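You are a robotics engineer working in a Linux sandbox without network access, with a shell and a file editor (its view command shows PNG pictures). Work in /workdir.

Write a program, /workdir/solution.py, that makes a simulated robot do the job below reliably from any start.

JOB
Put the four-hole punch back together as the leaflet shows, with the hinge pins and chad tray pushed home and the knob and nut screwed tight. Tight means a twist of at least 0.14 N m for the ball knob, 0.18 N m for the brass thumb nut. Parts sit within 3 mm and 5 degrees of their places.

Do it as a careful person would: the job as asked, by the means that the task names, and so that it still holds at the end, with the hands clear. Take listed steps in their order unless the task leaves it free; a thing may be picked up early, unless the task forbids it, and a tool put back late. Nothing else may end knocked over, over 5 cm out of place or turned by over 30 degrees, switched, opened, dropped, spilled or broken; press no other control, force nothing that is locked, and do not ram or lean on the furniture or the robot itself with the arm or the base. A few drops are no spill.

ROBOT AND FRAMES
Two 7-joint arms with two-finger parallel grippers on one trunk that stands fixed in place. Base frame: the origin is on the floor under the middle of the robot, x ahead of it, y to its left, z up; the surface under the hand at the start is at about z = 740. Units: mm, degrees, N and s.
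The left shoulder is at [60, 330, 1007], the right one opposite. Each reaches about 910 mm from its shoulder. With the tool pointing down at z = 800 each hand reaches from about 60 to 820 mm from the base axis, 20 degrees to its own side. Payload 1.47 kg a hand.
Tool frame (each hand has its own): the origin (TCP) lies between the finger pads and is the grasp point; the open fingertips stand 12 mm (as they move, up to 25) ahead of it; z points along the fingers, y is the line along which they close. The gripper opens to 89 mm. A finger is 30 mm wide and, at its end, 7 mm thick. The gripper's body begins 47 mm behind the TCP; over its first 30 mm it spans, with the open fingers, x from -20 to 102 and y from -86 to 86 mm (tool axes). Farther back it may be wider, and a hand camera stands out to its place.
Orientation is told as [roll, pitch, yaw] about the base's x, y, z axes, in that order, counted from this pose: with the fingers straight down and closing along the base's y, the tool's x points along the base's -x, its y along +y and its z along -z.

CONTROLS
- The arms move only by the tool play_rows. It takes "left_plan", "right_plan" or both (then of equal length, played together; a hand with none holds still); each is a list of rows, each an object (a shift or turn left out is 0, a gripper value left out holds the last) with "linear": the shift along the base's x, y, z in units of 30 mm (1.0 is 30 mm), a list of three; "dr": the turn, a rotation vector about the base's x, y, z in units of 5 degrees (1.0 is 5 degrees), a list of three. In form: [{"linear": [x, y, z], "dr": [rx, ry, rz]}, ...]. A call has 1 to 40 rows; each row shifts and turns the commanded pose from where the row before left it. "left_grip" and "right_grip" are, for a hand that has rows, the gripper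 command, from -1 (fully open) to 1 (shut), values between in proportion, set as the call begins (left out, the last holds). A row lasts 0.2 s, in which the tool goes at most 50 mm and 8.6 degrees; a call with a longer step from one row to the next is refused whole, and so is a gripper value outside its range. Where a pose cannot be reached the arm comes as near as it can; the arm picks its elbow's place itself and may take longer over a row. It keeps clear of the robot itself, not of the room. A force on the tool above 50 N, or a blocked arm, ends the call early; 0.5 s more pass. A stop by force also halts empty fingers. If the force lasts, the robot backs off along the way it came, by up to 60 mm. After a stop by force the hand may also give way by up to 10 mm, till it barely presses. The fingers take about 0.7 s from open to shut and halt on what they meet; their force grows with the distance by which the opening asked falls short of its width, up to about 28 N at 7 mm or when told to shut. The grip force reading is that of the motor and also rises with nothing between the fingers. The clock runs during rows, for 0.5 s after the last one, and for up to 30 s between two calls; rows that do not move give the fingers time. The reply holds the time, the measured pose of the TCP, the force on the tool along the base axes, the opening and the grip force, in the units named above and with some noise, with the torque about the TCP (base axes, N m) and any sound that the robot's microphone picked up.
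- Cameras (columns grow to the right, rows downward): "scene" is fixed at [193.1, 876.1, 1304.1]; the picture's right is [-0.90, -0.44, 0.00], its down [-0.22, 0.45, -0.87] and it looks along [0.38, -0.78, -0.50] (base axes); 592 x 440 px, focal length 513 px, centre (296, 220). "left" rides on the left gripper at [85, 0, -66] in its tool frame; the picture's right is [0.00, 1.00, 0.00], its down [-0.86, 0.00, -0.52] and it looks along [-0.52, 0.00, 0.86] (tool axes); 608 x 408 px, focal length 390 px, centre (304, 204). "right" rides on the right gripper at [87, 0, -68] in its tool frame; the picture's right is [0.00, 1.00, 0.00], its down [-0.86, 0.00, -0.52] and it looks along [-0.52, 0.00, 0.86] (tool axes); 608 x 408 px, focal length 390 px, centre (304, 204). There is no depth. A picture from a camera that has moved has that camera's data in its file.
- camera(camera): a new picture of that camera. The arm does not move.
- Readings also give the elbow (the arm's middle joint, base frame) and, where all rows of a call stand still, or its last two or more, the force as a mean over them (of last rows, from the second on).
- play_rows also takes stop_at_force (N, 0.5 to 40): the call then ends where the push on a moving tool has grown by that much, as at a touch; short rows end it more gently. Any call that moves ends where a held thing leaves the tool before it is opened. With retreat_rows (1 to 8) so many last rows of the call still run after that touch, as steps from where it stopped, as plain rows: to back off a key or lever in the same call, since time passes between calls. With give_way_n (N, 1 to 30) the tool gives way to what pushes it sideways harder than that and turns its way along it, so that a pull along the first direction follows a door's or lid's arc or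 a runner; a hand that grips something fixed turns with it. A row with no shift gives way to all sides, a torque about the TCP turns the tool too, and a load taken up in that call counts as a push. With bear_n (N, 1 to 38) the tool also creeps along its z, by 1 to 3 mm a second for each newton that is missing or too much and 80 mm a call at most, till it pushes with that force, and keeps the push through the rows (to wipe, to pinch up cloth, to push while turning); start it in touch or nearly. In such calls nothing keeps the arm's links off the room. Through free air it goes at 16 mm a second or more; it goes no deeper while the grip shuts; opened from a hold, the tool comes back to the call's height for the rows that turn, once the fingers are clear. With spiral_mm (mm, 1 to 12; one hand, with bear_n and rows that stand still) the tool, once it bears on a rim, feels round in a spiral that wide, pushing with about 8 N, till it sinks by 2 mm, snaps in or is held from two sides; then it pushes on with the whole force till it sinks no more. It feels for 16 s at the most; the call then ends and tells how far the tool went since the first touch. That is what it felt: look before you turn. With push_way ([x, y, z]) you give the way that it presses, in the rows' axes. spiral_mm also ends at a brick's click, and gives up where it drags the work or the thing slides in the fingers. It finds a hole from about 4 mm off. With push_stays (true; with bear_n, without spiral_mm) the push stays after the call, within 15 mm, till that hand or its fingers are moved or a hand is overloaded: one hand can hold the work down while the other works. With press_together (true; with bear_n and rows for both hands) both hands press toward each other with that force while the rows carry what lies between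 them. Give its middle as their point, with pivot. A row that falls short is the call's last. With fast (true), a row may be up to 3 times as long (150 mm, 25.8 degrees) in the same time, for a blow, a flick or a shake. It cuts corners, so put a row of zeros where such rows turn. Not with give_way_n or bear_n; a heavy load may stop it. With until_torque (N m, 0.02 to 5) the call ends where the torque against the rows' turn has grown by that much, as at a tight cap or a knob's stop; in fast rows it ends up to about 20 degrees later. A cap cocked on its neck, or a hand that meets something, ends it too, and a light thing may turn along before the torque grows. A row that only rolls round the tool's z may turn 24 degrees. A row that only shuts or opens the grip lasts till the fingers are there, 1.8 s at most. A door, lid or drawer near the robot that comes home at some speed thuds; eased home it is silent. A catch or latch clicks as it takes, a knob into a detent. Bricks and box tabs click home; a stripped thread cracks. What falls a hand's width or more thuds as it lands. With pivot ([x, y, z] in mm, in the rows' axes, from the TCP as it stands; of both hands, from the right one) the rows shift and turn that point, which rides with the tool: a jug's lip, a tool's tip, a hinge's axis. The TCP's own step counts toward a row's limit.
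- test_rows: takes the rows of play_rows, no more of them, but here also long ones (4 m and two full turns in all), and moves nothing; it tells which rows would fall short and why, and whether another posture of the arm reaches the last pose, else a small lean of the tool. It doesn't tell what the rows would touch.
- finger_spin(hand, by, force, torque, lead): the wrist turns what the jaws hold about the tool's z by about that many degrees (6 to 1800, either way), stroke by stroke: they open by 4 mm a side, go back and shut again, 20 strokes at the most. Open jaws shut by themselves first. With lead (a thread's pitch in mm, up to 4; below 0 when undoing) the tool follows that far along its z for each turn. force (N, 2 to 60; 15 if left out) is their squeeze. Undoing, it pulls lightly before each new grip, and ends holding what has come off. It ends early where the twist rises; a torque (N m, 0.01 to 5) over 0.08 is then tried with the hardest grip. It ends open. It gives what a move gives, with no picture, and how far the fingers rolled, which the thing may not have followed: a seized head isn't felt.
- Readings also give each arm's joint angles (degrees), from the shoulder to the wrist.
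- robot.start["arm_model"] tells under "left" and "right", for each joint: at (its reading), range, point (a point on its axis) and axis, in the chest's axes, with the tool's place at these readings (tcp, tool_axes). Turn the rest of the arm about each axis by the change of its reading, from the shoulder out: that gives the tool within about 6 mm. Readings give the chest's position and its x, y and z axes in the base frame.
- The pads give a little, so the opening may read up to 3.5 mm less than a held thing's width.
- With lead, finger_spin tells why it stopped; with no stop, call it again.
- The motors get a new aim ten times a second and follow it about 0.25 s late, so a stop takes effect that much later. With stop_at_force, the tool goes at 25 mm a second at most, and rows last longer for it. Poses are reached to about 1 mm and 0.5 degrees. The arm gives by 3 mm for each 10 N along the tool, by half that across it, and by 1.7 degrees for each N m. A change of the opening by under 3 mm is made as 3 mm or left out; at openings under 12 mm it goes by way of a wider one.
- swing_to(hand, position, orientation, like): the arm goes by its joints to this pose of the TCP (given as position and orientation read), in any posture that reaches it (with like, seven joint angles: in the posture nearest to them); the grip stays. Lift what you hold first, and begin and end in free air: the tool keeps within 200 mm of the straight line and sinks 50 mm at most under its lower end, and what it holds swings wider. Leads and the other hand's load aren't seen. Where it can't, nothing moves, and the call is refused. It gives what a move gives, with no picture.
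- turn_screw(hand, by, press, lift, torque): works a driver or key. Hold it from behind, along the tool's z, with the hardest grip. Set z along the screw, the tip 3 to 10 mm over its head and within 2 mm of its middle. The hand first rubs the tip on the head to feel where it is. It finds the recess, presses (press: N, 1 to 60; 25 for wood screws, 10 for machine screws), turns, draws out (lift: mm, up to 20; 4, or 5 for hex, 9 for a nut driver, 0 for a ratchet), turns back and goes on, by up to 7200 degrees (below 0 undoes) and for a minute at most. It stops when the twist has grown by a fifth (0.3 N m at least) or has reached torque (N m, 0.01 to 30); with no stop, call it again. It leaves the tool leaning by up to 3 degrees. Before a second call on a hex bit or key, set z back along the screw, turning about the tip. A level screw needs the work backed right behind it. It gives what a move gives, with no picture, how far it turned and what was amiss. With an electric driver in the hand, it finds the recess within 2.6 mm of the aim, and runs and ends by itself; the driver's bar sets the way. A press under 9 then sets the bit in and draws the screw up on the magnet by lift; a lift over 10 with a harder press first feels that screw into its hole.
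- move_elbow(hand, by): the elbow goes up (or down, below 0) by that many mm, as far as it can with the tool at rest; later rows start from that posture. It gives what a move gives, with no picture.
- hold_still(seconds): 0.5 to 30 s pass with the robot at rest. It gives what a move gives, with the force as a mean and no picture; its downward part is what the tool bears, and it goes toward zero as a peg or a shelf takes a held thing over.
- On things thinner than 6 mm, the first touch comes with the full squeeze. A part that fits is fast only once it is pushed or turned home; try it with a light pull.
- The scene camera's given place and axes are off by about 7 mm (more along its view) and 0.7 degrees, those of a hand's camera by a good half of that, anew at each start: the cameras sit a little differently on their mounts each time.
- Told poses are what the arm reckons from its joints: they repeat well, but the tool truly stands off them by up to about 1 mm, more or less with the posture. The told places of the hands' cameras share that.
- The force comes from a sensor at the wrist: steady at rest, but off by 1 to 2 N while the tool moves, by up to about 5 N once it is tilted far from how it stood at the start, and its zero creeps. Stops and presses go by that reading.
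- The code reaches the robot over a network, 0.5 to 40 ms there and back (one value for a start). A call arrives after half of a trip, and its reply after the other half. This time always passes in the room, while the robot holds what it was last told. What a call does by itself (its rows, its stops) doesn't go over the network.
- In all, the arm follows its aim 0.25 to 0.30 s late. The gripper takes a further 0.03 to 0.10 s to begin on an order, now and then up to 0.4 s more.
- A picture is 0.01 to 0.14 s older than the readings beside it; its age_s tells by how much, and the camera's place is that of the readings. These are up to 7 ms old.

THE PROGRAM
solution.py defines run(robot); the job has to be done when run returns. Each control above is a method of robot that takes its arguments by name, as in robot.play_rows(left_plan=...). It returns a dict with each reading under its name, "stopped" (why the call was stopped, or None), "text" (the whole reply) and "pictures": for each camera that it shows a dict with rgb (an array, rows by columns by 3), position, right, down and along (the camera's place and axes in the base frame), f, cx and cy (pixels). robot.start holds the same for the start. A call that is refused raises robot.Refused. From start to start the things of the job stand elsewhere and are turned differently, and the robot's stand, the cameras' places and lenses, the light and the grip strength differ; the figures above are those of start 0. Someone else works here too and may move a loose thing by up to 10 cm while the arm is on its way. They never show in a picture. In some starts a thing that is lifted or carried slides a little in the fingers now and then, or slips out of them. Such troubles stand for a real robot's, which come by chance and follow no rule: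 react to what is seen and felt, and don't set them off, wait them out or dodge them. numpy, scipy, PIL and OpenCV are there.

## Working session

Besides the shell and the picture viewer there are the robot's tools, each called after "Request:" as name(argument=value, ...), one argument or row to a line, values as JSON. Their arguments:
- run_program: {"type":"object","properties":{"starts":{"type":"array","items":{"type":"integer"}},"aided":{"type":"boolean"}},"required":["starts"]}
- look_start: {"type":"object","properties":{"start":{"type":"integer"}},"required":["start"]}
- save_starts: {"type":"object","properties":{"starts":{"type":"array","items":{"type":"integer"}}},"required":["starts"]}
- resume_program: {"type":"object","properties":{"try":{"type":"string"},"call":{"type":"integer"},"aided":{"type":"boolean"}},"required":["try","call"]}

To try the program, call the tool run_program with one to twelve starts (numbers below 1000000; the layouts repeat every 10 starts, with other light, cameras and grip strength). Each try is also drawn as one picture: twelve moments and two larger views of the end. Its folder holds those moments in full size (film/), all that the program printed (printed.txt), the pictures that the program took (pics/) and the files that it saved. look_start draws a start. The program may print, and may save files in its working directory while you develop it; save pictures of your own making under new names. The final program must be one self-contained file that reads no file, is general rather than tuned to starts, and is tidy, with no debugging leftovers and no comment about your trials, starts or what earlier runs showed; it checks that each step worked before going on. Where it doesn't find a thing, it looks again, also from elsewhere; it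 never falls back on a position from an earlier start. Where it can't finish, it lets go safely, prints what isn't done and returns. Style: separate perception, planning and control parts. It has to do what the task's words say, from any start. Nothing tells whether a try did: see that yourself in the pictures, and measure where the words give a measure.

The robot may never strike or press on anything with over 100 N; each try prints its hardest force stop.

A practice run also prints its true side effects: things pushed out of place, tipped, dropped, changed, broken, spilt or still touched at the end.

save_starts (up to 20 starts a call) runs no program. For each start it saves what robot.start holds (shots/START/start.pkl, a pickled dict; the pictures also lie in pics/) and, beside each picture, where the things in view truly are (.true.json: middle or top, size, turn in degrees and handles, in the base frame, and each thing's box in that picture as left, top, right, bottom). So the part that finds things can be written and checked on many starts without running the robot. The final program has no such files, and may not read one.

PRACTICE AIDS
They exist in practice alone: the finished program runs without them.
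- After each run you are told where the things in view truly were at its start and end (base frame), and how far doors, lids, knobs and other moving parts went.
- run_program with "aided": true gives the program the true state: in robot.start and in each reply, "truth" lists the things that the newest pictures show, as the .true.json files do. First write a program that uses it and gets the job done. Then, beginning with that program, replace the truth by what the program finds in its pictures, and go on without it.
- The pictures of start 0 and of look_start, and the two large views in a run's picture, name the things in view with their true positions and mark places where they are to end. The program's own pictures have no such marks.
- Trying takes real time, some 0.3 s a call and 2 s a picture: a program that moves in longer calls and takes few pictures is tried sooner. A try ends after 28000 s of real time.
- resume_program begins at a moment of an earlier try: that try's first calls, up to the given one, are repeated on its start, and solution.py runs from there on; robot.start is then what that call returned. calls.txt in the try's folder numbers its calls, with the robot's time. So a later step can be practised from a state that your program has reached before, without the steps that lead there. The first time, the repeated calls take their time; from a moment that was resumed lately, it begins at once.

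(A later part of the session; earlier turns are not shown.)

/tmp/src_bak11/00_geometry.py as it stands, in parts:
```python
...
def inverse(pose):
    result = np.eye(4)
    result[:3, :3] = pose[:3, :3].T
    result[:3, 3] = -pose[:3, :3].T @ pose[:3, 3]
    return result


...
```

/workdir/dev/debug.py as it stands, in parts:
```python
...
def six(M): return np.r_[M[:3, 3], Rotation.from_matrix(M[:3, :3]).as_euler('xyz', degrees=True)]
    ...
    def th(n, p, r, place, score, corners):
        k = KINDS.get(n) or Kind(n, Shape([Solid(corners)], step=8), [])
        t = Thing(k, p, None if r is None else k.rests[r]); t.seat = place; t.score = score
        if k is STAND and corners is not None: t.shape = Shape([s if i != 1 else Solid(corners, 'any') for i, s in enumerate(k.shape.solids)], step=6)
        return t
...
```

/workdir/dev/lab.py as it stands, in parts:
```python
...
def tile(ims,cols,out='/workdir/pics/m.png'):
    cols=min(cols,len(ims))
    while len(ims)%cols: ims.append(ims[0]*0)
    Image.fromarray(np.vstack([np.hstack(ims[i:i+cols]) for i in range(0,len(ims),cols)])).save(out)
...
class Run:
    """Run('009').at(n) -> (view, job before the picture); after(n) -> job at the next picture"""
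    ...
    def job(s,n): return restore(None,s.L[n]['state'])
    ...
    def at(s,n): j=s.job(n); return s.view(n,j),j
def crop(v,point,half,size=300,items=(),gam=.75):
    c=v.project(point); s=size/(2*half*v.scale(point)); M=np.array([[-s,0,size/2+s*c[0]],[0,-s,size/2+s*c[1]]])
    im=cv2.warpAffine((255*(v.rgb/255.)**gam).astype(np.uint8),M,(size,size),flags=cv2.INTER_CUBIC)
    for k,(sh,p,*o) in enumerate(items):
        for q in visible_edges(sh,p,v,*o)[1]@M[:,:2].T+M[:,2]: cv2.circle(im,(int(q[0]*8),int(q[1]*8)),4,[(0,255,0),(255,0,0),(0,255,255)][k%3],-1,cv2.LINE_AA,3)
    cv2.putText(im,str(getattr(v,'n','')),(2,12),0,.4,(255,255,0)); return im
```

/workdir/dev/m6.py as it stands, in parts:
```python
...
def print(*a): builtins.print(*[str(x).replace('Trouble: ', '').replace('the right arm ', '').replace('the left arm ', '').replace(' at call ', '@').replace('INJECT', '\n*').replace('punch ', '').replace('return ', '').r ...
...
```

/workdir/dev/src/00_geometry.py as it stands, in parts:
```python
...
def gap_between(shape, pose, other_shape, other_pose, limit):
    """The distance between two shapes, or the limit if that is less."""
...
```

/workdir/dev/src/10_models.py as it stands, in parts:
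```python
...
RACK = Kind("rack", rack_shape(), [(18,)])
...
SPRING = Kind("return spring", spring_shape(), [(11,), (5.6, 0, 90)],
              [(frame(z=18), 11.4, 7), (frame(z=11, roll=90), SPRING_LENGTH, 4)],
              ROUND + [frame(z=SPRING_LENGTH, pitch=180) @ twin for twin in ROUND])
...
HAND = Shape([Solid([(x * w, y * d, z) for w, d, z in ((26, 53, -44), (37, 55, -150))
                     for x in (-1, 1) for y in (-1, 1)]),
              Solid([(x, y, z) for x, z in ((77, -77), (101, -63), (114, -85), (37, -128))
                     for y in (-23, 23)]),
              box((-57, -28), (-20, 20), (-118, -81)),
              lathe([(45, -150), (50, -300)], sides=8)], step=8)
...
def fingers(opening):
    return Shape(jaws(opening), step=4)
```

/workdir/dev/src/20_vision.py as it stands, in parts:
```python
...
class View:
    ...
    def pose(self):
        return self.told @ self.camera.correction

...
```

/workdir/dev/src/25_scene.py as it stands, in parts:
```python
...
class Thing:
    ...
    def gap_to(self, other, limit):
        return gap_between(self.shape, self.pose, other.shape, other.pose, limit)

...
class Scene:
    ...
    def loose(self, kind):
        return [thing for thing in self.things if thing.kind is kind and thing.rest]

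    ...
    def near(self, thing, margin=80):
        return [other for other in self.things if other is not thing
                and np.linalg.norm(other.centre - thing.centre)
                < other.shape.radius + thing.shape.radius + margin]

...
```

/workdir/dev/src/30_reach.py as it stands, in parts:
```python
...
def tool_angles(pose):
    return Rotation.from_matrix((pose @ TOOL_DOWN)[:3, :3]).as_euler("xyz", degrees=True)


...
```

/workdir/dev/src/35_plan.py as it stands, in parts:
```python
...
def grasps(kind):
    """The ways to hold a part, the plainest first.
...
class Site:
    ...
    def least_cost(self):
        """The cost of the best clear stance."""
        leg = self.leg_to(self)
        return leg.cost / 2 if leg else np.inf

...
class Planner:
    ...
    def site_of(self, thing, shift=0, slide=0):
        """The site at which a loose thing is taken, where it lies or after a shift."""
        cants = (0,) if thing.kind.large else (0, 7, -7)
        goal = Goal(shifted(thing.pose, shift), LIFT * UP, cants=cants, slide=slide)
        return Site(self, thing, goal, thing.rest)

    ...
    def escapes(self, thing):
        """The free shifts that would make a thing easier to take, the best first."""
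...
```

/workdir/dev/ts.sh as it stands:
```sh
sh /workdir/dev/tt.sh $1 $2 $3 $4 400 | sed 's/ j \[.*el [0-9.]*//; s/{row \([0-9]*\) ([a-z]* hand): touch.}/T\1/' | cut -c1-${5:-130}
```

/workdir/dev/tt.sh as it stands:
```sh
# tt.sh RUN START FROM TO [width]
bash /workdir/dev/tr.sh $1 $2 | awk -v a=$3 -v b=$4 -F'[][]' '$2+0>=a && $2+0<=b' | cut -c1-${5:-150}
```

Request:
run_program(
  starts=[190,194,197,202],
  aided=true,
)

```text
start 190: the program ran to its end; ended at 1703 s after 1007 calls; force stops 0; side effects: none; picture: runs/052_start190/film.png
truly, at the start (base frame, mm): punch bed middle [619.0, 12.0, 792.0], turned -91.0 degrees; punch head middle [495.0, -112.0, 753.0], turned -136.0 degrees; return spring middle [655.0, 514.0, 751.0], turned 33.0 degrees; punch pin middle [853.0, 255.0, 764.0], turned -107.0 degrees; punch head middle [538.0, -408.0, 753.0], turned 96.0 degrees; return spring middle [612.0, 383.0, 751.0], turned 24.0 degrees; punch pin middle [760.0, 410.0, 764.0], turned 25.0 degrees; punch head middle [572.0, -241.0, 753.0], turned -97.0 degrees; return spring middle [427.0, 99.0, 751.0], turned -95.0 degrees; punch pin middle [611.0, 327.0, 764.0], turned 36.0 degrees; punch head middle [684.0, -309.0, 753.0], turned 123.0 degrees; return spring middle [714.0, 364.0, 751.0], turned 38.0 degrees; punch pin middle [705.0, 485.0, 764.0], turned 6.0 degrees; punch lever plate middle [456.0, 292.0, 751.0], turned -91.0 degrees; hinge pin middle [419.0, 51.0, 748.0], turned -37.0 degrees; hinge pin middle [359.0, -25.0, 748.0], turned -8.0 degrees
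truly, at the end (base frame, mm): punch bed middle [619.0, 12.0, 792.0], turned -91.0 degrees; punch head middle [632.0, 132.0, 779.0], turned -90.0 degrees; punch head middle [629.0, -28.0, 779.0], turned -89.0 degrees; punch head middle [630.0, 52.0, 779.0], turned -90.0 degrees; return spring middle [615.0, 132.0, 797.0], turned -172.0 degrees; punch head middle [628.0, -108.0, 779.0], turned -90.0 degrees; punch lever plate middle [597.0, 13.0, 829.0], turned -91.0 degrees; hinge pin middle [658.0, 161.0, 833.0], turned 8.0 degrees; paper stop middle [591.0, 173.0, 773.0], turned -91.0 degrees; chad tray middle [583.0, 14.0, 756.0], turned -91.0 degrees; ball knob middle [546.0, 14.0, 842.0], turned -128.0 degrees; brass thumb nut middle [591.0, 173.0, 787.0], turned -56.0 degrees; grey printer plug middle [523.0, 654.0, 745.0], turned 176.0 degrees; grey printer plug middle [566.0, 651.0, 745.0], turned 176.0 degrees
unsprung 303
Trouble: the punch pin 2 is not in its seat.
 at call 334
Trouble: the thumb nut does not lie as it did.
 at call 686
flipped 730
Trouble: the thumb nut does not lie as it did.
 at call 749
Trouble: the thumb nut does not lie as it did.
 at call 768
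Trouble: the thumb nut does not lie as it did.
 at call 786
Trouble: the thumb nut does not lie as it did.
 at call 805
Trouble: the thumb nut does not lie as it did.
 at call 823
left []

start 194: the program ran to its end; ended at 988 s after 635 calls; force stops 0; side effects: none; picture: runs/052_start194/film.png
truly, at the start (base frame, mm): punch bed middle [615.0, 48.0, 797.0], turned -91.0 degrees; punch head middle [738.0, -260.0, 757.0], turned 42.0 degrees; return spring middle [686.0, 339.0, 755.0], turned -3.0 degrees; punch pin middle [723.0, 350.0, 768.0], turned 26.0 degrees; punch head middle [566.0, -358.0, 757.0], turned -127.0 degrees; return spring middle [645.0, 456.0, 755.0], turned -88.0 degrees; punch pin middle [818.0, 264.0, 768.0], turned 136.0 degrees; punch head middle [688.0, -342.0, 757.0], turned -152.0 degrees; return spring middle [528.0, 68.0, 755.0], turned -27.0 degrees; punch pin middle [615.0, 485.0, 768.0], turned -171.0 degrees; punch head middle [514.0, -142.0, 757.0], turned -31.0 degrees; return spring middle [694.0, 423.0, 755.0], turned 43.0 degrees; punch pin middle [532.0, -35.0, 768.0], turned 92.0 degrees; punch lever plate middle [440.0, 311.0, 756.0], turned -89.0 degrees; hinge pin middle [449.0, -23.0, 752.0], turned -22.0 degrees; hinge pin middle [386.0, 78.0, 752.0], turned -30.0 degrees
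truly, at the end (base frame, mm): punch bed middle [615.0, 48.0, 797.0], turned -91.0 degrees; punch head middle [627.0, 168.0, 783.0], turned -91.0 degrees; return spring middle [609.0, 9.0, 802.0], turned -33.0 degrees; punch pin middle [608.0, -72.0, 799.0], turned -5.0 degrees; punch head middle [626.0, 88.0, 783.0], turned -89.0 degrees; return spring middle [617.0, -198.0, 750.0], turned 105.0 degrees; punch pin middle [609.0, 8.0, 799.0], turned 46.0 degrees; punch head middle [625.0, -72.0, 783.0], turned -90.0 degrees; return spring middle [611.0, 169.0, 802.0], turned -12.0 degrees; punch pin middle [615.0, 485.0, 768.0], turned -171.0 degrees; punch head middle [626.0, 8.0, 783.0], turned -90.0 degrees; return spring middle [609.0, -72.0, 802.0], turned -3.0 degrees; punch pin middle [610.0, 88.0, 794.0], turned 101.0 degrees; punch lever plate middle [440.0, 311.0, 756.0], turned -89.0 degrees; hinge pin middle [449.0, -23.0, 752.0], turned -22.0 degrees; hinge pin middle [386.0, 78.0, 752.0], turned -30.0 degrees
Trouble: the right arm stopped in row 16 (right hand): the held thing left the tool; the commanded pose is now the measured one.
 at call 102
unsprung 390
Trouble: the punch pin 3 is not in its seat.
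 at call 421
Trouble: swing_to was refused: it found no way there; nothing moved.
 at call 441
Trouble: the left arm fell short of its aim.
 at call 529
Trouble: the left arm fell short of its aim.
 at call 530
Trouble: the right arm fell short of its aim.
 at call 620
Trouble: the right arm fell short of its aim.
 at call 621
Trouble: play_rows was refused: row 15 steps farther than a row can; nothing moved.
 at call 629
Trouble: play_rows was refused: row 15 steps farther than a row can; nothing moved.
left ['return spring 3']
ain and again")
<run_path>.Lost: the same step failed again and again

start 197: the program ran to its end; ended at 2431 s after 1332 calls; force stops 0; side effects: none; picture: runs/052_start197/film.png
truly, at the start (base frame, mm): punch bed middle [551.0, -154.0, 797.0], turned -91.0 degrees; punch head middle [260.0, -312.0, 757.0], turned -176.0 degrees; return spring middle [619.0, 276.0, 755.0], turned -102.0 degrees; punch pin middle [520.0, 202.0, 768.0], turned 61.0 degrees; punch head middle [535.0, -599.0, 757.0], turned -29.0 degrees; return spring middle [720.0, 73.0, 755.0], turned -48.0 degrees; punch pin middle [431.0, -115.0, 768.0], turned -128.0 degrees; punch head middle [572.0, -412.0, 757.0], turned -92.0 degrees; return spring middle [639.0, 77.0, 755.0], turned 162.0 degrees; punch pin middle [463.0, -48.0, 768.0], turned -109.0 degrees; punch head middle [455.0, -482.0, 757.0], turned 69.0 degrees; return spring middle [700.0, 214.0, 755.0], turned 79.0 degrees; punch pin middle [537.0, 342.0, 768.0], turned 58.0 degrees; punch lever plate middle [350.0, 102.0, 756.0], turned -91.0 degrees; hinge pin middle [355.0, -196.0, 752.0], turned -15.0 degrees; hinge pin middle [277.0, -145.0, 752.0], turned 6.0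 degrees
truly, at the end (base frame, mm): punch bed middle [551.0, -154.0, 797.0], turned -91.0 degrees; punch head middle [564.0, -35.0, 783.0], turned -91.0 degrees; return spring middle [546.0, -115.0, 802.0], turned -128.0 degrees; punch pin middle [520.0, 202.0, 768.0], turned 61.0 degrees; punch head middle [559.0, -275.0, 783.0], turned -90.0 degrees; return spring middle [543.0, -275.0, 802.0], turned 10.0 degrees; punch pin middle [431.0, -115.0, 768.0], turned -128.0 degrees; punch head middle [563.0, -115.0, 783.0], turned -91.0 degrees; return spring middle [631.0, 59.0, 750.0], turned -6.0 degrees; punch pin middle [463.0, -48.0, 768.0], turned -109.0 degrees; punch head middle [561.0, -195.0, 783.0], turned -91.0 degrees; return spring middle [545.0, -194.0, 802.0], turned 63.0 degrees; punch pin middle [537.0, 342.0, 768.0], turned 58.0 degrees; punch lever plate middle [350.0, 102.0, 756.0], turned -91.0 degrees; hinge pin middle [355.0, -196.0, 752.0], turned -15.0 degrees; hinge pin middle [277.0, -145.0, 752.0], turned 6.0 degrees
Trouble: the left arm stopped in row 9 (left hand): the held thing left the tool; the commanded pose is now the measured one.
 at call 247
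Trouble: no hand can bring the return spring there.
 at call 281
Trouble: no hand can bring the return spring there.
 at call 291
Trouble: no hand can bring the return spring there.
 at call 519
Trouble: no hand can bring the return spring there.
 at call 687
Trouble: no hand can bring the return spring there.
 at call 855
Trouble: no hand can bring the return spring there.
 at call 1013
Trouble: no hand can bring the return spring there.
 at call 1172
Trouble: no hand can bring the return spring there.
left ['return spring 4']
ain and again")
<run_path>.Lost: the same step failed again and again

start 202: the program ran to its end; ended at 2081 s after 1203 calls; force stops 0; side effects: none; picture: runs/052_start202/film.png
truly, at the start (base frame, mm): punch bed middle [529.0, 160.0, 794.0], turned -83.0 degrees; punch head middle [586.0, -203.0, 755.0], turned 126.0 degrees; return spring middle [622.0, 671.0, 753.0], turned 100.0 degrees; punch pin middle [428.0, 573.0, 766.0], turned 115.0 degrees; punch head middle [654.0, -164.0, 755.0], turned -7.0 degrees; return spring middle [598.0, 624.0, 753.0], turned -116.0 degrees; punch pin middle [444.0, 659.0, 766.0], turned -29.0 degrees; punch head middle [575.0, -84.0, 755.0], turned -163.0 degrees; return spring middle [439.0, 536.0, 753.0], turned 177.0 degrees; punch pin middle [655.0, 426.0, 766.0], turned -9.0 degrees; punch head middle [512.0, -245.0, 755.0], turned 124.0 degrees; return spring middle [459.0, 479.0, 753.0], turned 64.0 degrees; punch pin middle [308.0, 624.0, 766.0], turned -174.0 degrees; punch lever plate middle [316.0, 404.0, 753.0], turned -74.0 degrees; hinge pin middle [334.0, 130.0, 750.0], turned 8.0 degrees; hinge pin middle [426.0, 109.0, 750.0], turned -28.0 degrees
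truly, at the end (base frame, mm): punch bed middle [529.0, 160.0, 794.0], turned -83.0 degrees; punch head middle [544.0, 121.0, 781.0], turned -83.0 degrees; punch head middle [554.0, 42.0, 781.0], turned -84.0 degrees; punch head middle [525.0, 281.0, 781.0], turned -85.0 degrees; return spring middle [518.0, 200.0, 799.0], turned -5.0 degrees; punch pin middle [508.0, 279.0, 796.0], turned 58.0 degrees; punch head middle [535.0, 201.0, 781.0], turned -84.0 degrees; return spring middle [509.0, 279.0, 799.0], turned 41.0 degrees; punch pin middle [518.0, 199.0, 796.0], turned 26.0 degrees; punch lever plate middle [507.0, 158.0, 831.0], turned -83.0 degrees; hinge pin middle [547.0, 313.0, 835.0], turned 9.0 degrees; paper stop middle [480.0, 316.0, 775.0], turned -83.0 degrees; chad tray middle [493.0, 156.0, 758.0], turned -83.0 degrees; ball knob middle [457.0, 152.0, 844.0], turned 64.0 degrees; brass thumb nut middle [480.0, 316.0, 789.0], turned 123.0 degrees; pin block middle [516.0, 483.0, 755.0], turned -84.0 degrees
Trouble: the fingers missed the punch head.
 at call 180
Trouble: the left arm stopped in row 35 (left hand): the held thing left the tool; the commanded pose is now the measured one.
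 at call 349
unsprung 433
Trouble: the left arm stopped in row 3 (left hand): the held thing left the tool; the commanded pose is now the measured one.
 at call 448
Trouble: the punch pin 3 is not in its seat.
 at call 498
Trouble: the fingers missed the punch pin.
 at call 589
Trouble: the thumb nut does not lie as it did.
 at call 891
Trouble: the thumb nut does not lie as it did.
 at call 905
flipped 922
Trouble: the thumb nut does not lie as it did.
 at call 941
Trouble: the left arm stopped in row 7 (left hand): the held thing left the tool; the commanded pose is now the measured one.
 at call 990
DRAG@1024
left []
```

```bash
cd /workdir/dev; f(){ grep -v "play_r\|move_e\|update" /workdir/runs/$1/trace.txt | awk -F'[][]' -v a=$2 -v b=$3 '$2>=a && $2<=b' | cut -c1-${4:-130}; }; f 052_start190 675 900 | grep -v "TROUBLE\|====="; echo; f 052_start202 885 945 | grep "confirms\|pick"; echo; f 052_start194 421 445 200; sh ts.sh 052 194 433 443 150;  sh ts.sh 052 194 526 531 150; echo; f 052_start197 247 292
```

```text
[677] held [-0.02 -0.06 -0.42] [ 0.   -0.01 -0.  ] 0.53
[680] stopover 2s 1
[680] pick thumb nut [380.    60.   751.39] left 21.1 [ 0. 60. 90.] [ -0. -30.  15.] [-9.25  0.   15.93]
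[686] confirms thumb nut [ 0.   -2.38 -1.52 -0.7   0.    0.  ] 0.02 False
[696] stopover 4s 1
[696] pick thumb nut [386.93  98.23 751.39] right 21.2 [  0.    60.   -75.29] [ -0. -30. -15.] [-9.25  0.   15.93]
[702] confirms thumb nut [ 0.   -0.22  0.36  0.18  0.    0.  ] 0.52 True
[711] held [-0.    0.07 -0.11] [-0.    0.02  0.  ] 0.41
[714] pick thumb nut [420.    -0.   746.65] right 5.1 [-0.  0. 30.] [-0.  0. 30.] [ 0.    0.   12.35]
[718] confirms thumb nut [ 0.25 -1.96  0.   -0.    0.    0.  ] 0.63 True
[726] held [ 0.01 -0.01 -0.12] [-0.   -0.01  0.  ] 0.47
[745] pick thumb nut [420.26   0.38 746.65] left 3.8 [  0.   0. -30.] [  0.   0. -16.] [ 0.    0.   28.35]
[749] confirms thumb nut [ -0.27   0.27  14.9  180.     0.     0.  ] 0.55 False
[749] stopover 3s 2
[749] pick thumb nut [419.98   0.65 746.65] left 32.7 [  0.  60. 105.] [  0. -30.  45.] [-5.37  0.   15.6 ]
[753] confirms thumb nut [0.47 0.84 0.   0.   0.   0.  ] 0.56 True
[761] held [-0.01 -0.04 -0.59] [0.   0.02 0.  ] 0.46
[764] stopover 3s 0
[764] pick thumb nut [440.   100.   751.39] left 16.7 [ 0. 60. 45.] [  0. -30.  15.] [-1.25  0.   29.78]
[768] confirms thumb nut [ 0.   -2.56  6.11  1.18  0.   -0.  ] 0.06 False
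[782] pick thumb nut [457.26 111.74 746.65] left 3.9 [0. 0. 0.] [  0.   0. -16.] [ 0.    0.   28.35]
[786] confirms thumb nut [  0.35   0.95  14.9  180.     0.     0.  ] 0.63 False
[786] stopover 3s 2
[786] pick thumb nut [457.61 112.69 746.65] left 32.7 [  0.  60. 105.] [  0. -30.  45.] [-5.37  0.   15.6 ]
[790] confirms thumb nut [0.78 0.69 0.   0.   0.   0.  ] 0.56 True
[798] held [-0.01 -0.07 -0.95] [-0.    0.01 -0.  ] 0.48
[801] stopover 3s 0
[801] pick thumb nut [440.   100.   751.39] left 16.7 [ 0. 60. 45.] [  0. -30.  15.] [-1.25  0.   29.78]
[805] confirms thumb nut [  0.    -5.13  -3.26 -11.49   0.     0.  ] 0.04 False
[819] pick thumb nut [453.49 120.02 746.65] left 4.1 [ 0.  0. 30.] [  0.   0. -16.] [ 0.    0.   28.35]
[823] confirms thumb nut [  0.61   1.01  14.9  180.     0.     0.  ] 0.64 False
[823] stopover 3s 2
[823] pick thumb nut [454.1  121.03 746.65] left 32.7 [  0.  60. 105.] [  0. -30.  45.] [-5.37  0.   15.6 ]
[827] confirms thumb nut [0.8  1.03 0.   0.   0.   0.  ] 0.56 True
[835] held [ 0.   -0.14 -0.39] [ 0.   -0.01  0.01] 0.45
[838] stopover 3s 0
[838] pick thumb nut [380.    60.   751.39] left 16.7 [ 0. 60. 45.] [  0. -30.  15.] [-1.25  0.   29.78]
[842] confirms thumb nut [ 0.   -3.17 -0.78  1.47  0.    0.  ] 0.66 True
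[850] held [-0.01 -0.04 -0.69] [ 0.   -0.02 -0.  ] 0.55
[857] pick thumb nut [460.   -60.   746.65] left 4.0 [-0.  0.  0.] [  0.   0. -16.] [ 0.    0.   28.35]
[861] confirms thumb nut [-2.76 -1.75  0.    0.    0.    0.  ] 0.62 True
[869] held [-0.02 -0.13 -0.64] [0.01 0.03 0.  ] 0.61
[872] held [-0.   -0.01 -0.01] [0.   0.01 0.  ] 0.58
[872] refit [-0.32  0.38 -0.11  0.    0.    0.02] 0.66
[872] insert [590.17 173.85 812.75] [  0.01   0.16 -15.98]
[877] shortfall thumb nut [7.5  0.58]

[887] pick thumb nut [360.    40.   753.34] left 20.8 [ 0. 60. 90.] [ -0. -30.  15.] [-9.25  0.   15.93]
[891] confirms thumb nut [0.   2.89 8.09 1.75 0.   0.  ] 0.26 False
[901] pick thumb nut [357.49  22.05 748.6 ] left 35.9 [-0. 60. 90.] [  0. -30.  90.] [-19.23   0.    23.6 ]
[905] confirms thumb nut [ -0.57  -2.44  14.9  180.     0.     0.  ] 0.59 False
[905] pick thumb nut [356.92  19.61 748.6 ] left 5.3 [ -0.   0. -30.] [ -0.   0. -30.] [ 0.    0.   12.35]
[910] confirms thumb nut [ 1.55 -1.94  0.    0.    0.    0.  ] 0.63 True
[936] pick thumb nut [419.68   1.1  748.6 ] left 4.5 [  0.   0. -30.] [ 0.    0.   -8.28] [ 0.    0.   28.35]
[941] confirms thumb nut [  0.83  -0.41  14.9  180.     0.     0.  ] 0.62 False
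[941] pick thumb nut [420.51   0.69 748.6 ] right 34.6 [ -0.  60. -75.] [ -0. -30. -45.] [-5.37  0.   18.3 ]

[421] NOT FITTED punch pin 3
[421] TROUBLE
[421] ===== recover 421
[422] NOT FITTED punch pin 3
[425] NOT FITTED punch pin 3
[428] NOT FITTED punch pin 3
[429] shortfall return spring 3 [5.   0.27]
[429] NOT FITTED return spring 3
[432] shortfall return spring 3 [5.   0.16]
[432] NOT FITTED return spring 3
[435] shortfall return spring 3 [5.   0.24]
[435] NOT FITTED return spring 3
[435] pick punch pin [610.63  89.17 793.96] right 11.9 [  0.   -30.    -1.88] [ 0.  53.7  0. ] [ 8.    0.   58.31]
[439] TEST 19, 20, 21, 22, 23, 24, 25, 26, 27 (row 16: joint 6 at its end (1 is at the shoulder); short by 12.0 mm and 7.0 degrees; another posture of the arm reaches the last pose)
[441] TROUBLE
[441] ===== recover 441
[442] shortfall return spring 3 [-1.  0.]
[442] NOT FITTED return spring 3
[434] 679.6 l 8 [597.0,65.0,923.1] [0.0,0.2,59.8] F [0.2,-0.3,-0.1] w 88.8 0.1 
[435] shortfall return spring 3 [5. 0.24]
[435] NOT FITTED return spring 3
[435] pick punch pin [610.63 89.17 793.96] right 11.9 [ 0. -30. -1.88] [ 0. 53.7 0. ] [ 8. 0. 58.31]
[436] 686.0 r 1 {g: 0.33} [329.3,-478.9,1050.5] [-0.1,-0.1,-60.0] F [0.1,0.1,0.1] w 29.6 0.2 
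[438] 690.0 l 13 [329.5,479.2,1049.5] [0.0,-0.1,60.1] F [0.0,-0.4,-0.6] w 88.8 0.0 
[439] TEST 19,20,21,22,23,24,25,26,27 (row 16: joint 6 at its end (1 is at the shoulder); short by 12.0 mm and 7.0 degrees; another posture of the arm
[440] 697.9 r 40 [347.6,-515.4,1065.4] [0.2,0.2,-170.1] F [0.0,0.2,0.1] w 29.6 0.1 {'right hand out of reach,approached as far as the arm can': 'row 3
[441] 698.6 r 10 [347.7,-515.6,1064.6] [0.2,0.2,-169.7] F [0.0,0.0,0.0] w 29.6 0.0 {'right hand out of reach,approached as far as the arm can': 'row 1
[441] TROUBLE
[441] ===== recover 441
[442] shortfall return spring 3 [-1. 0.]
[442] NOT FITTED return spring 3
[443] 700.0 move_e l 0 {'hand': 'left','by': 53.15} [330.8,478.4,1049.8] [0.0,-0.1,60.1] F [0.1,-0.5,-0.4] w 88.8 0.1 
[526] 810.1 l 24 [608.1,85.9,852.1] [-0.3,0.5,-1.9] F [-6.1,-1.4,1.5] w 11.5 28.2 
[527] held [ 0.02 -0.15 0.31] [ 0. 0. -0.] 0.45
[529] 811.9 l 5 [612.6,87.4,848.8] [-0.3,-0.5,-2.2] F [-5.6,-2.4,10.4] w 11.2 27.9 
[529] TROUBLE
[529] ===== recover 529
[530] 813.5 l 3 [612.6,91.6,865.5] [0.2,-0.6,-1.9] F [0.4,-0.3,-0.8] w 11.2 28.1 
[530] TROUBLE
[530] ===== recover 530
[531] 815.2 l 3 [612.2,91.5,890.4] [0.2,-0.5,-1.9] F [0.1,-0.5,-0.8] w 11.2 27.6 

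[247] TROUBLE
[247] ===== recover 247
[257] ===== return spring 3
[261] pick return spring [619.55 275.66 755.51] left 1.9 [ 0.  0. 15.] [  0.     0.   -16.13] [ 0.    0.   35.87]
[265] confirms return spring [-0.14 -0.28  0.    0.    0.    0.  ] 0.73 True
[273] held [-0.    0.11 -0.21] [ 0. -0. -0.] 0.59
[276] held [ 0.01 -0.02  0.07] [ 0. -0.  0.] 0.62
[276] refit [-0.09 -0.25  0.03  0.    0.    0.01] 0.71
[276] insert [ 546.14 -114.77  827.29] [  0.    -0.09 -16.49]
[281] shortfall return spring 3 [0.5  0.55]
[281] ===== return spring 4
[281] drag 60s [631.57  58.52 750.06] None
[281] TROUBLE
[281] ===== recover 281
[291] ===== return spring 4
[291] drag 57s [631.73  58.4  750.06] None
[291] TROUBLE
[291] ===== recover 291
```

```bash
cd /workdir/dev; cat src/30_reach.py; grep "play_r r\|swing\|move_e r" /workdir/runs/052_start194/trace.txt | awk -F'[][]' '$2<=441' | tail -6 | sed 's/ F .* j / j /' | cut -c1-200; sh ts.sh 052 190 762 764 150; cat > /tmp/a.py <<'E'
from lab import *
R=Run('052_start197'); ims=[]; ns=[n for n in R.ns if 282<n<=291]
j=R.job(281); sc,P=j.scene,j.planner; th=sc.loose(SPRING)[0]
for n in ns:
    v,_=R.at(n); ims.append(crop(v,th.centre,110,420,[(th.shape,th.pose)]))
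tile(ims,3)
print(six(inverse(sc.bed.pose)@th.spot), [(o.kind.name,round(th.gap_to(o,40),1)) for o in sc.near(th,30)])
E
PYTHONPATH=$PYTHONPATH:. python /tmp/a.py
```

```text
# ======================================================================================
# Planning: reach
# ======================================================================================

TOOL_DOWN = np.diag([-1.0, 1.0, -1.0, 1.0])

# stretch: from shoulder to wrist; room: how much nearer the wrist may come to the body;
# bend: of the wrist; twist: of the last joint, 0 and 360 at its ends;
# flip: above 0 where the wrist is bent upward; elbow: its height.
Posture = namedtuple("Posture", "stretch room bend twist flip elbow")


def beyond(value, limit):
    return np.maximum(value - limit, 0)


def tool_pose(position, yaw, pitch=0.0):
    return frame(*position, pitch=pitch, yaw=yaw) @ TOOL_DOWN


def tool_angles(pose):
    return Rotation.from_matrix((pose @ TOOL_DOWN)[:3, :3]).as_euler("xyz", degrees=True)


class Reach:
    """What an arm can do with its elbow up."""

    UPPER_ARM, FOREARM, WRIST_BACK, WRIST_OFFSET = 297.7, 351.2, 247.0, 76.0
    FOREARM_KINK = np.radians(12.6)

    def __init__(self, shoulder):
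        self.shoulder = shoulder
        self.side = np.sign(shoulder[1])

    def posture(self, pose):
        """The posture for a tool pose, or for each in an array of them."""
        axis = pose[..., :3, 2]
        hub = pose[..., :3, 3] - self.WRIST_BACK * axis - self.shoulder
        forearm = ahead = unit(hub * [1, 1, 0])
        for _ in range(3):
            outward = unit(forearm - dot(forearm, axis)[..., None] * axis)
            wrist = hub - self.WRIST_OFFSET * outward
            stretch = np.linalg.norm(wrist, axis=-1)
            cosine = ((stretch ** 2 + self.FOREARM ** 2 - self.UPPER_ARM ** 2)
                      / (2 * stretch * self.FOREARM))
            rise = np.arcsin(wrist[..., 2] / stretch) - np.arccos(np.clip(cosine, -1, 1))
            slope = rise[..., None] - self.FOREARM_KINK
            forearm = unit(wrist * [1, 1, 0]) * np.cos(slope) + UP * np.sin(slope)
        twist = self.side * (bearing(np.einsum("...i,...ij", outward, pose[..., :3, :3])) - 180)
        x, y, z = (wrist + self.shoulder).T
        to_trunk = np.hypot(x, beyond(abs(y), 160))
        to_other_shoulder = np.linalg.norm(hub + self.shoulder * [0, 2, 0], axis=-1)
        return Posture(stretch, np.min([to_trunk, stretch, to_other_shoulder - 80], axis=0) - 175,
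                       angle_between(forearm, axis), (twist + 18) % 360 - 18,
                       -dot(outward, ahead), z - self.FOREARM * np.sin(rise))

    def passable(self, pose):
        posture = self.posture(pose)
        return posture.stretch < 645 and posture.room > -10

    def strain(self, pose):
        """How awkward the pose is: 0 if it is easy, infinite if it is out of reach."""
        stretch, room, bend, twist, flip, _ = self.posture(pose)
        barred = ((stretch > 642) | (room < 0) | (bend < 12)
                  | (stretch > 600) & (abs(twist - 180) > 174))
        return (np.where(barred, np.inf, 0) + beyond(stretch, 610) / 9 + beyond(50, room) / 20
                + beyond(30, bend) / 8 + beyond(abs(twist - 165), 155) / 10 + 5 * beyond(flip, 0))

    def wound_angles(self, pose, twist):
        """The tool's angles, with whole turns added to the yaw to suit the twist."""
        angles = tool_angles(pose)
        expected = bearing(pose[:3, 3] - self.shoulder) + self.side * twist
        angles[2] = expected + wrap(angles[2] - expected)
        return angles

    def path(self, start, last_joint, poses, stride):
        """Poses in short steps from the start through the given ones; short legs go slowly."""
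        position, angles = start[:3, 3], self.wound_angles(start, last_joint + 170)
        for pose in poses:
            shift = pose[:3, 3] - position
            turn = self.wound_angles(pose, self.posture(pose).twist) - angles
            if abs(wrap(turn[2])) < 12 and np.linalg.norm(shift[:2]) < 40:
                turn[2] = wrap(turn[2])
            length = np.linalg.norm(shift)
            count = int(max(length / stride, min(length / 15, 8), np.linalg.norm(turn) / 8) + 0.999)
            for share in np.arange(1, count + 1) / count:
                yield frame(*position + share * shift, *angles + share * turn) @ TOOL_DOWN
            position, angles = position + shift, angles + turn


[203] 329.4 move_e r 0 {'hand': 'right', 'by': 177.1} [491.9, -111.5, 822.1] [0.1, -39.9, 134.9] j [-8, 74, 54, -110] el 1059.0 {'right hand out of reach, approached as far as the arm can': 'row 1'}
[205] 335.2 play_r r 26  [329.4, -478.8, 1050.5] [-0.2, 0.0, -60.1] j [-132, 12, 108, 45] el 1298.0 
[364] 580.5 swing_ l 0 {'hand': 'left', 'position': [330.0, 480.0, 1050.0], 'orientation': [0.0, 0.0, 60.0], 'like': [60, -28, -30, 122, -14, 82, -143]} [329.7, 480.1, 1049.5] [-0.1, 0.0, 59.9] j [34,
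[436] 686.0 play_r r 1 {'right_grip': 0.33} [329.3, -478.9, 1050.5] [-0.1, -0.1, -60.0] j [-132, 12, 108, 45] el 1298.1 
[440] 697.9 play_r r 40  [347.6, -515.4, 1065.4] [0.2, 0.2, -170.1] j [-98, 45, 102, -175] el 1225.9 {'right hand out of reach, approached as far as the arm can': 'row 36 (row 36: joint 6, 7 at its en
[441] 698.6 play_r r 10  [347.7, -515.6, 1064.6] [0.2, 0.2, -169.7] j [-98, 45, 102, -176] el 1226.0 {'right hand out of reach, approached as far as the arm can': 'row 1 (row 1: joint 6, 7 at its end 
[762] 1276.5 l 22 {4} [426.3,86.1,768.7] [0.2,-29.9,44.8] F [0.7,0.3,0.4] w 25.0 19.7 T22
[763] 1278.0 l 1 {g: 0.26} [426.2,86.1,768.7] [0.2,-29.9,44.8] F [0.8,0.3,0.3] w 32.8 0.0 
[764] 1279.8 l 6 [425.5,86.8,817.0] [0.3,-29.9,44.8] F [1.0,0.2,-0.3] w 32.8 0.0 
[764] stopover 3s 0
[764] pick thumb nut [440. 100. 751.39] left 16.7 [ 0. 60. 45.] [ 0. -30. 15.] [-1.25 0. 29.78]
[ 81.97 214.92  -0.03   0.     0.    88.81] [('bed', np.float64(26.7)), ('leaflet stand', np.float64(0.9)), ('rack', np.float64(22.6))]
```

View /workdir/pics/m.png

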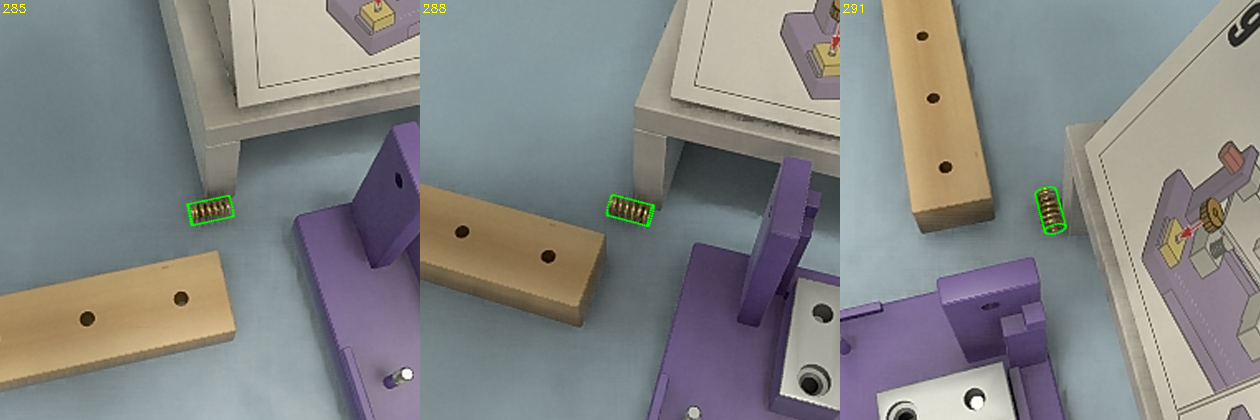

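```bash
cd /workdir/dev; cat > /tmp/a.py <<'E'
from lab import *
R=Run('052_start197')
j=R.job(281); sc,P=j.scene,j.planner; th=sc.loose(SPRING)[0]
for a in j.arms: a.setbacks=[]
S=P.site_of(th); out=[]
for hand in (0,1):
  c=S.costs[hand]
  for i in np.flatnonzero(c<40):
    g=S.grasps[S.index[i]]; tool=S.tools[i]
    gaps={o.kind.name[:5]:min(gap_between(sh,tool,o.shape,o.pose,9) for sh in (fingers(round(g.width+8)),HAND)) for o in sc.near(th,30)}
    out.append((min(gaps.values()),min(v for k,v in gaps.items() if k!='rack'),hand,round(c[i],1),tool_angles(tool).round(),g.pinch[0,3],g.width,{k:round(float(v),1) for k,v in gaps.items()}))
for k in (0,1):
  for o in sorted(out,key=lambda o:-o[k])[:6]: print(o[2:])
  print()
print(P.site_of(th).least_cost(), [ (e@sc.bed.pose[:3,:2]).round() for e in P.escapes(th)])
sc.things.remove(sc.loose(RACK)[0]); print(P.site_of(th).least_cost())
E
time PYTHONPATH=$PYTHONPATH:. python /tmp/a.py
```

```text
(0, np.float64(8.0), array([ -0.,  60., 178.]), np.float64(-13.5), 22.0, {'bed': -0.2, 'leafl': -3.8, 'rack': -3.6})
(0, np.float64(8.8), array([ -0.,  60., 178.]), np.float64(-13.5), 22.0, {'bed': -0.2, 'leafl': -3.8, 'rack': -3.6})
(0, np.float64(8.8), array([ -0.,  60., 178.]), np.float64(-13.5), 22.0, {'bed': -0.2, 'leafl': -3.8, 'rack': -3.6})
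(0, np.float64(9.5), array([ -0.,  60., 178.]), np.float64(-13.5), 22.0, {'bed': -0.2, 'leafl': -3.8, 'rack': -3.6})
(0, np.float64(9.5), array([ -0.,  60., 178.]), np.float64(-13.5), 22.0, {'bed': -0.2, 'leafl': -3.8, 'rack': -3.6})
(0, np.float64(9.5), array([ -0.,  60., 178.]), np.float64(-13.5), 22.0, {'bed': -0.2, 'leafl': -3.8, 'rack': -3.6})

(0, np.float64(8.0), array([ -0.,  60., 178.]), np.float64(-13.5), 22.0, {'bed': -0.2, 'leafl': -3.8, 'rack': -3.6})
(0, np.float64(8.8), array([ -0.,  60., 178.]), np.float64(-13.5), 22.0, {'bed': -0.2, 'leafl': -3.8, 'rack': -3.6})
(0, np.float64(8.8), array([ -0.,  60., 178.]), np.float64(-13.5), 22.0, {'bed': -0.2, 'leafl': -3.8, 'rack': -3.6})
(0, np.float64(9.5), array([ -0.,  60., 178.]), np.float64(-13.5), 22.0, {'bed': -0.2, 'leafl': -3.8, 'rack': -3.6})
(0, np.float64(9.5), array([ -0.,  60., 178.]), np.float64(-13.5), 22.0, {'bed': -0.2, 'leafl': -3.8, 'rack': -3.6})
(0, np.float64(9.5), array([ -0.,  60., 178.]), np.float64(-13.5), 22.0, {'bed': -0.2, 'leafl': -3.8, 'rack': -3.6})

inf [array([ 9., 49.]), array([-11.,  49.]), array([ 6., 24.])]
inf
real	1m14.381s
user	1m16.175s
sys	0m0.088s
```

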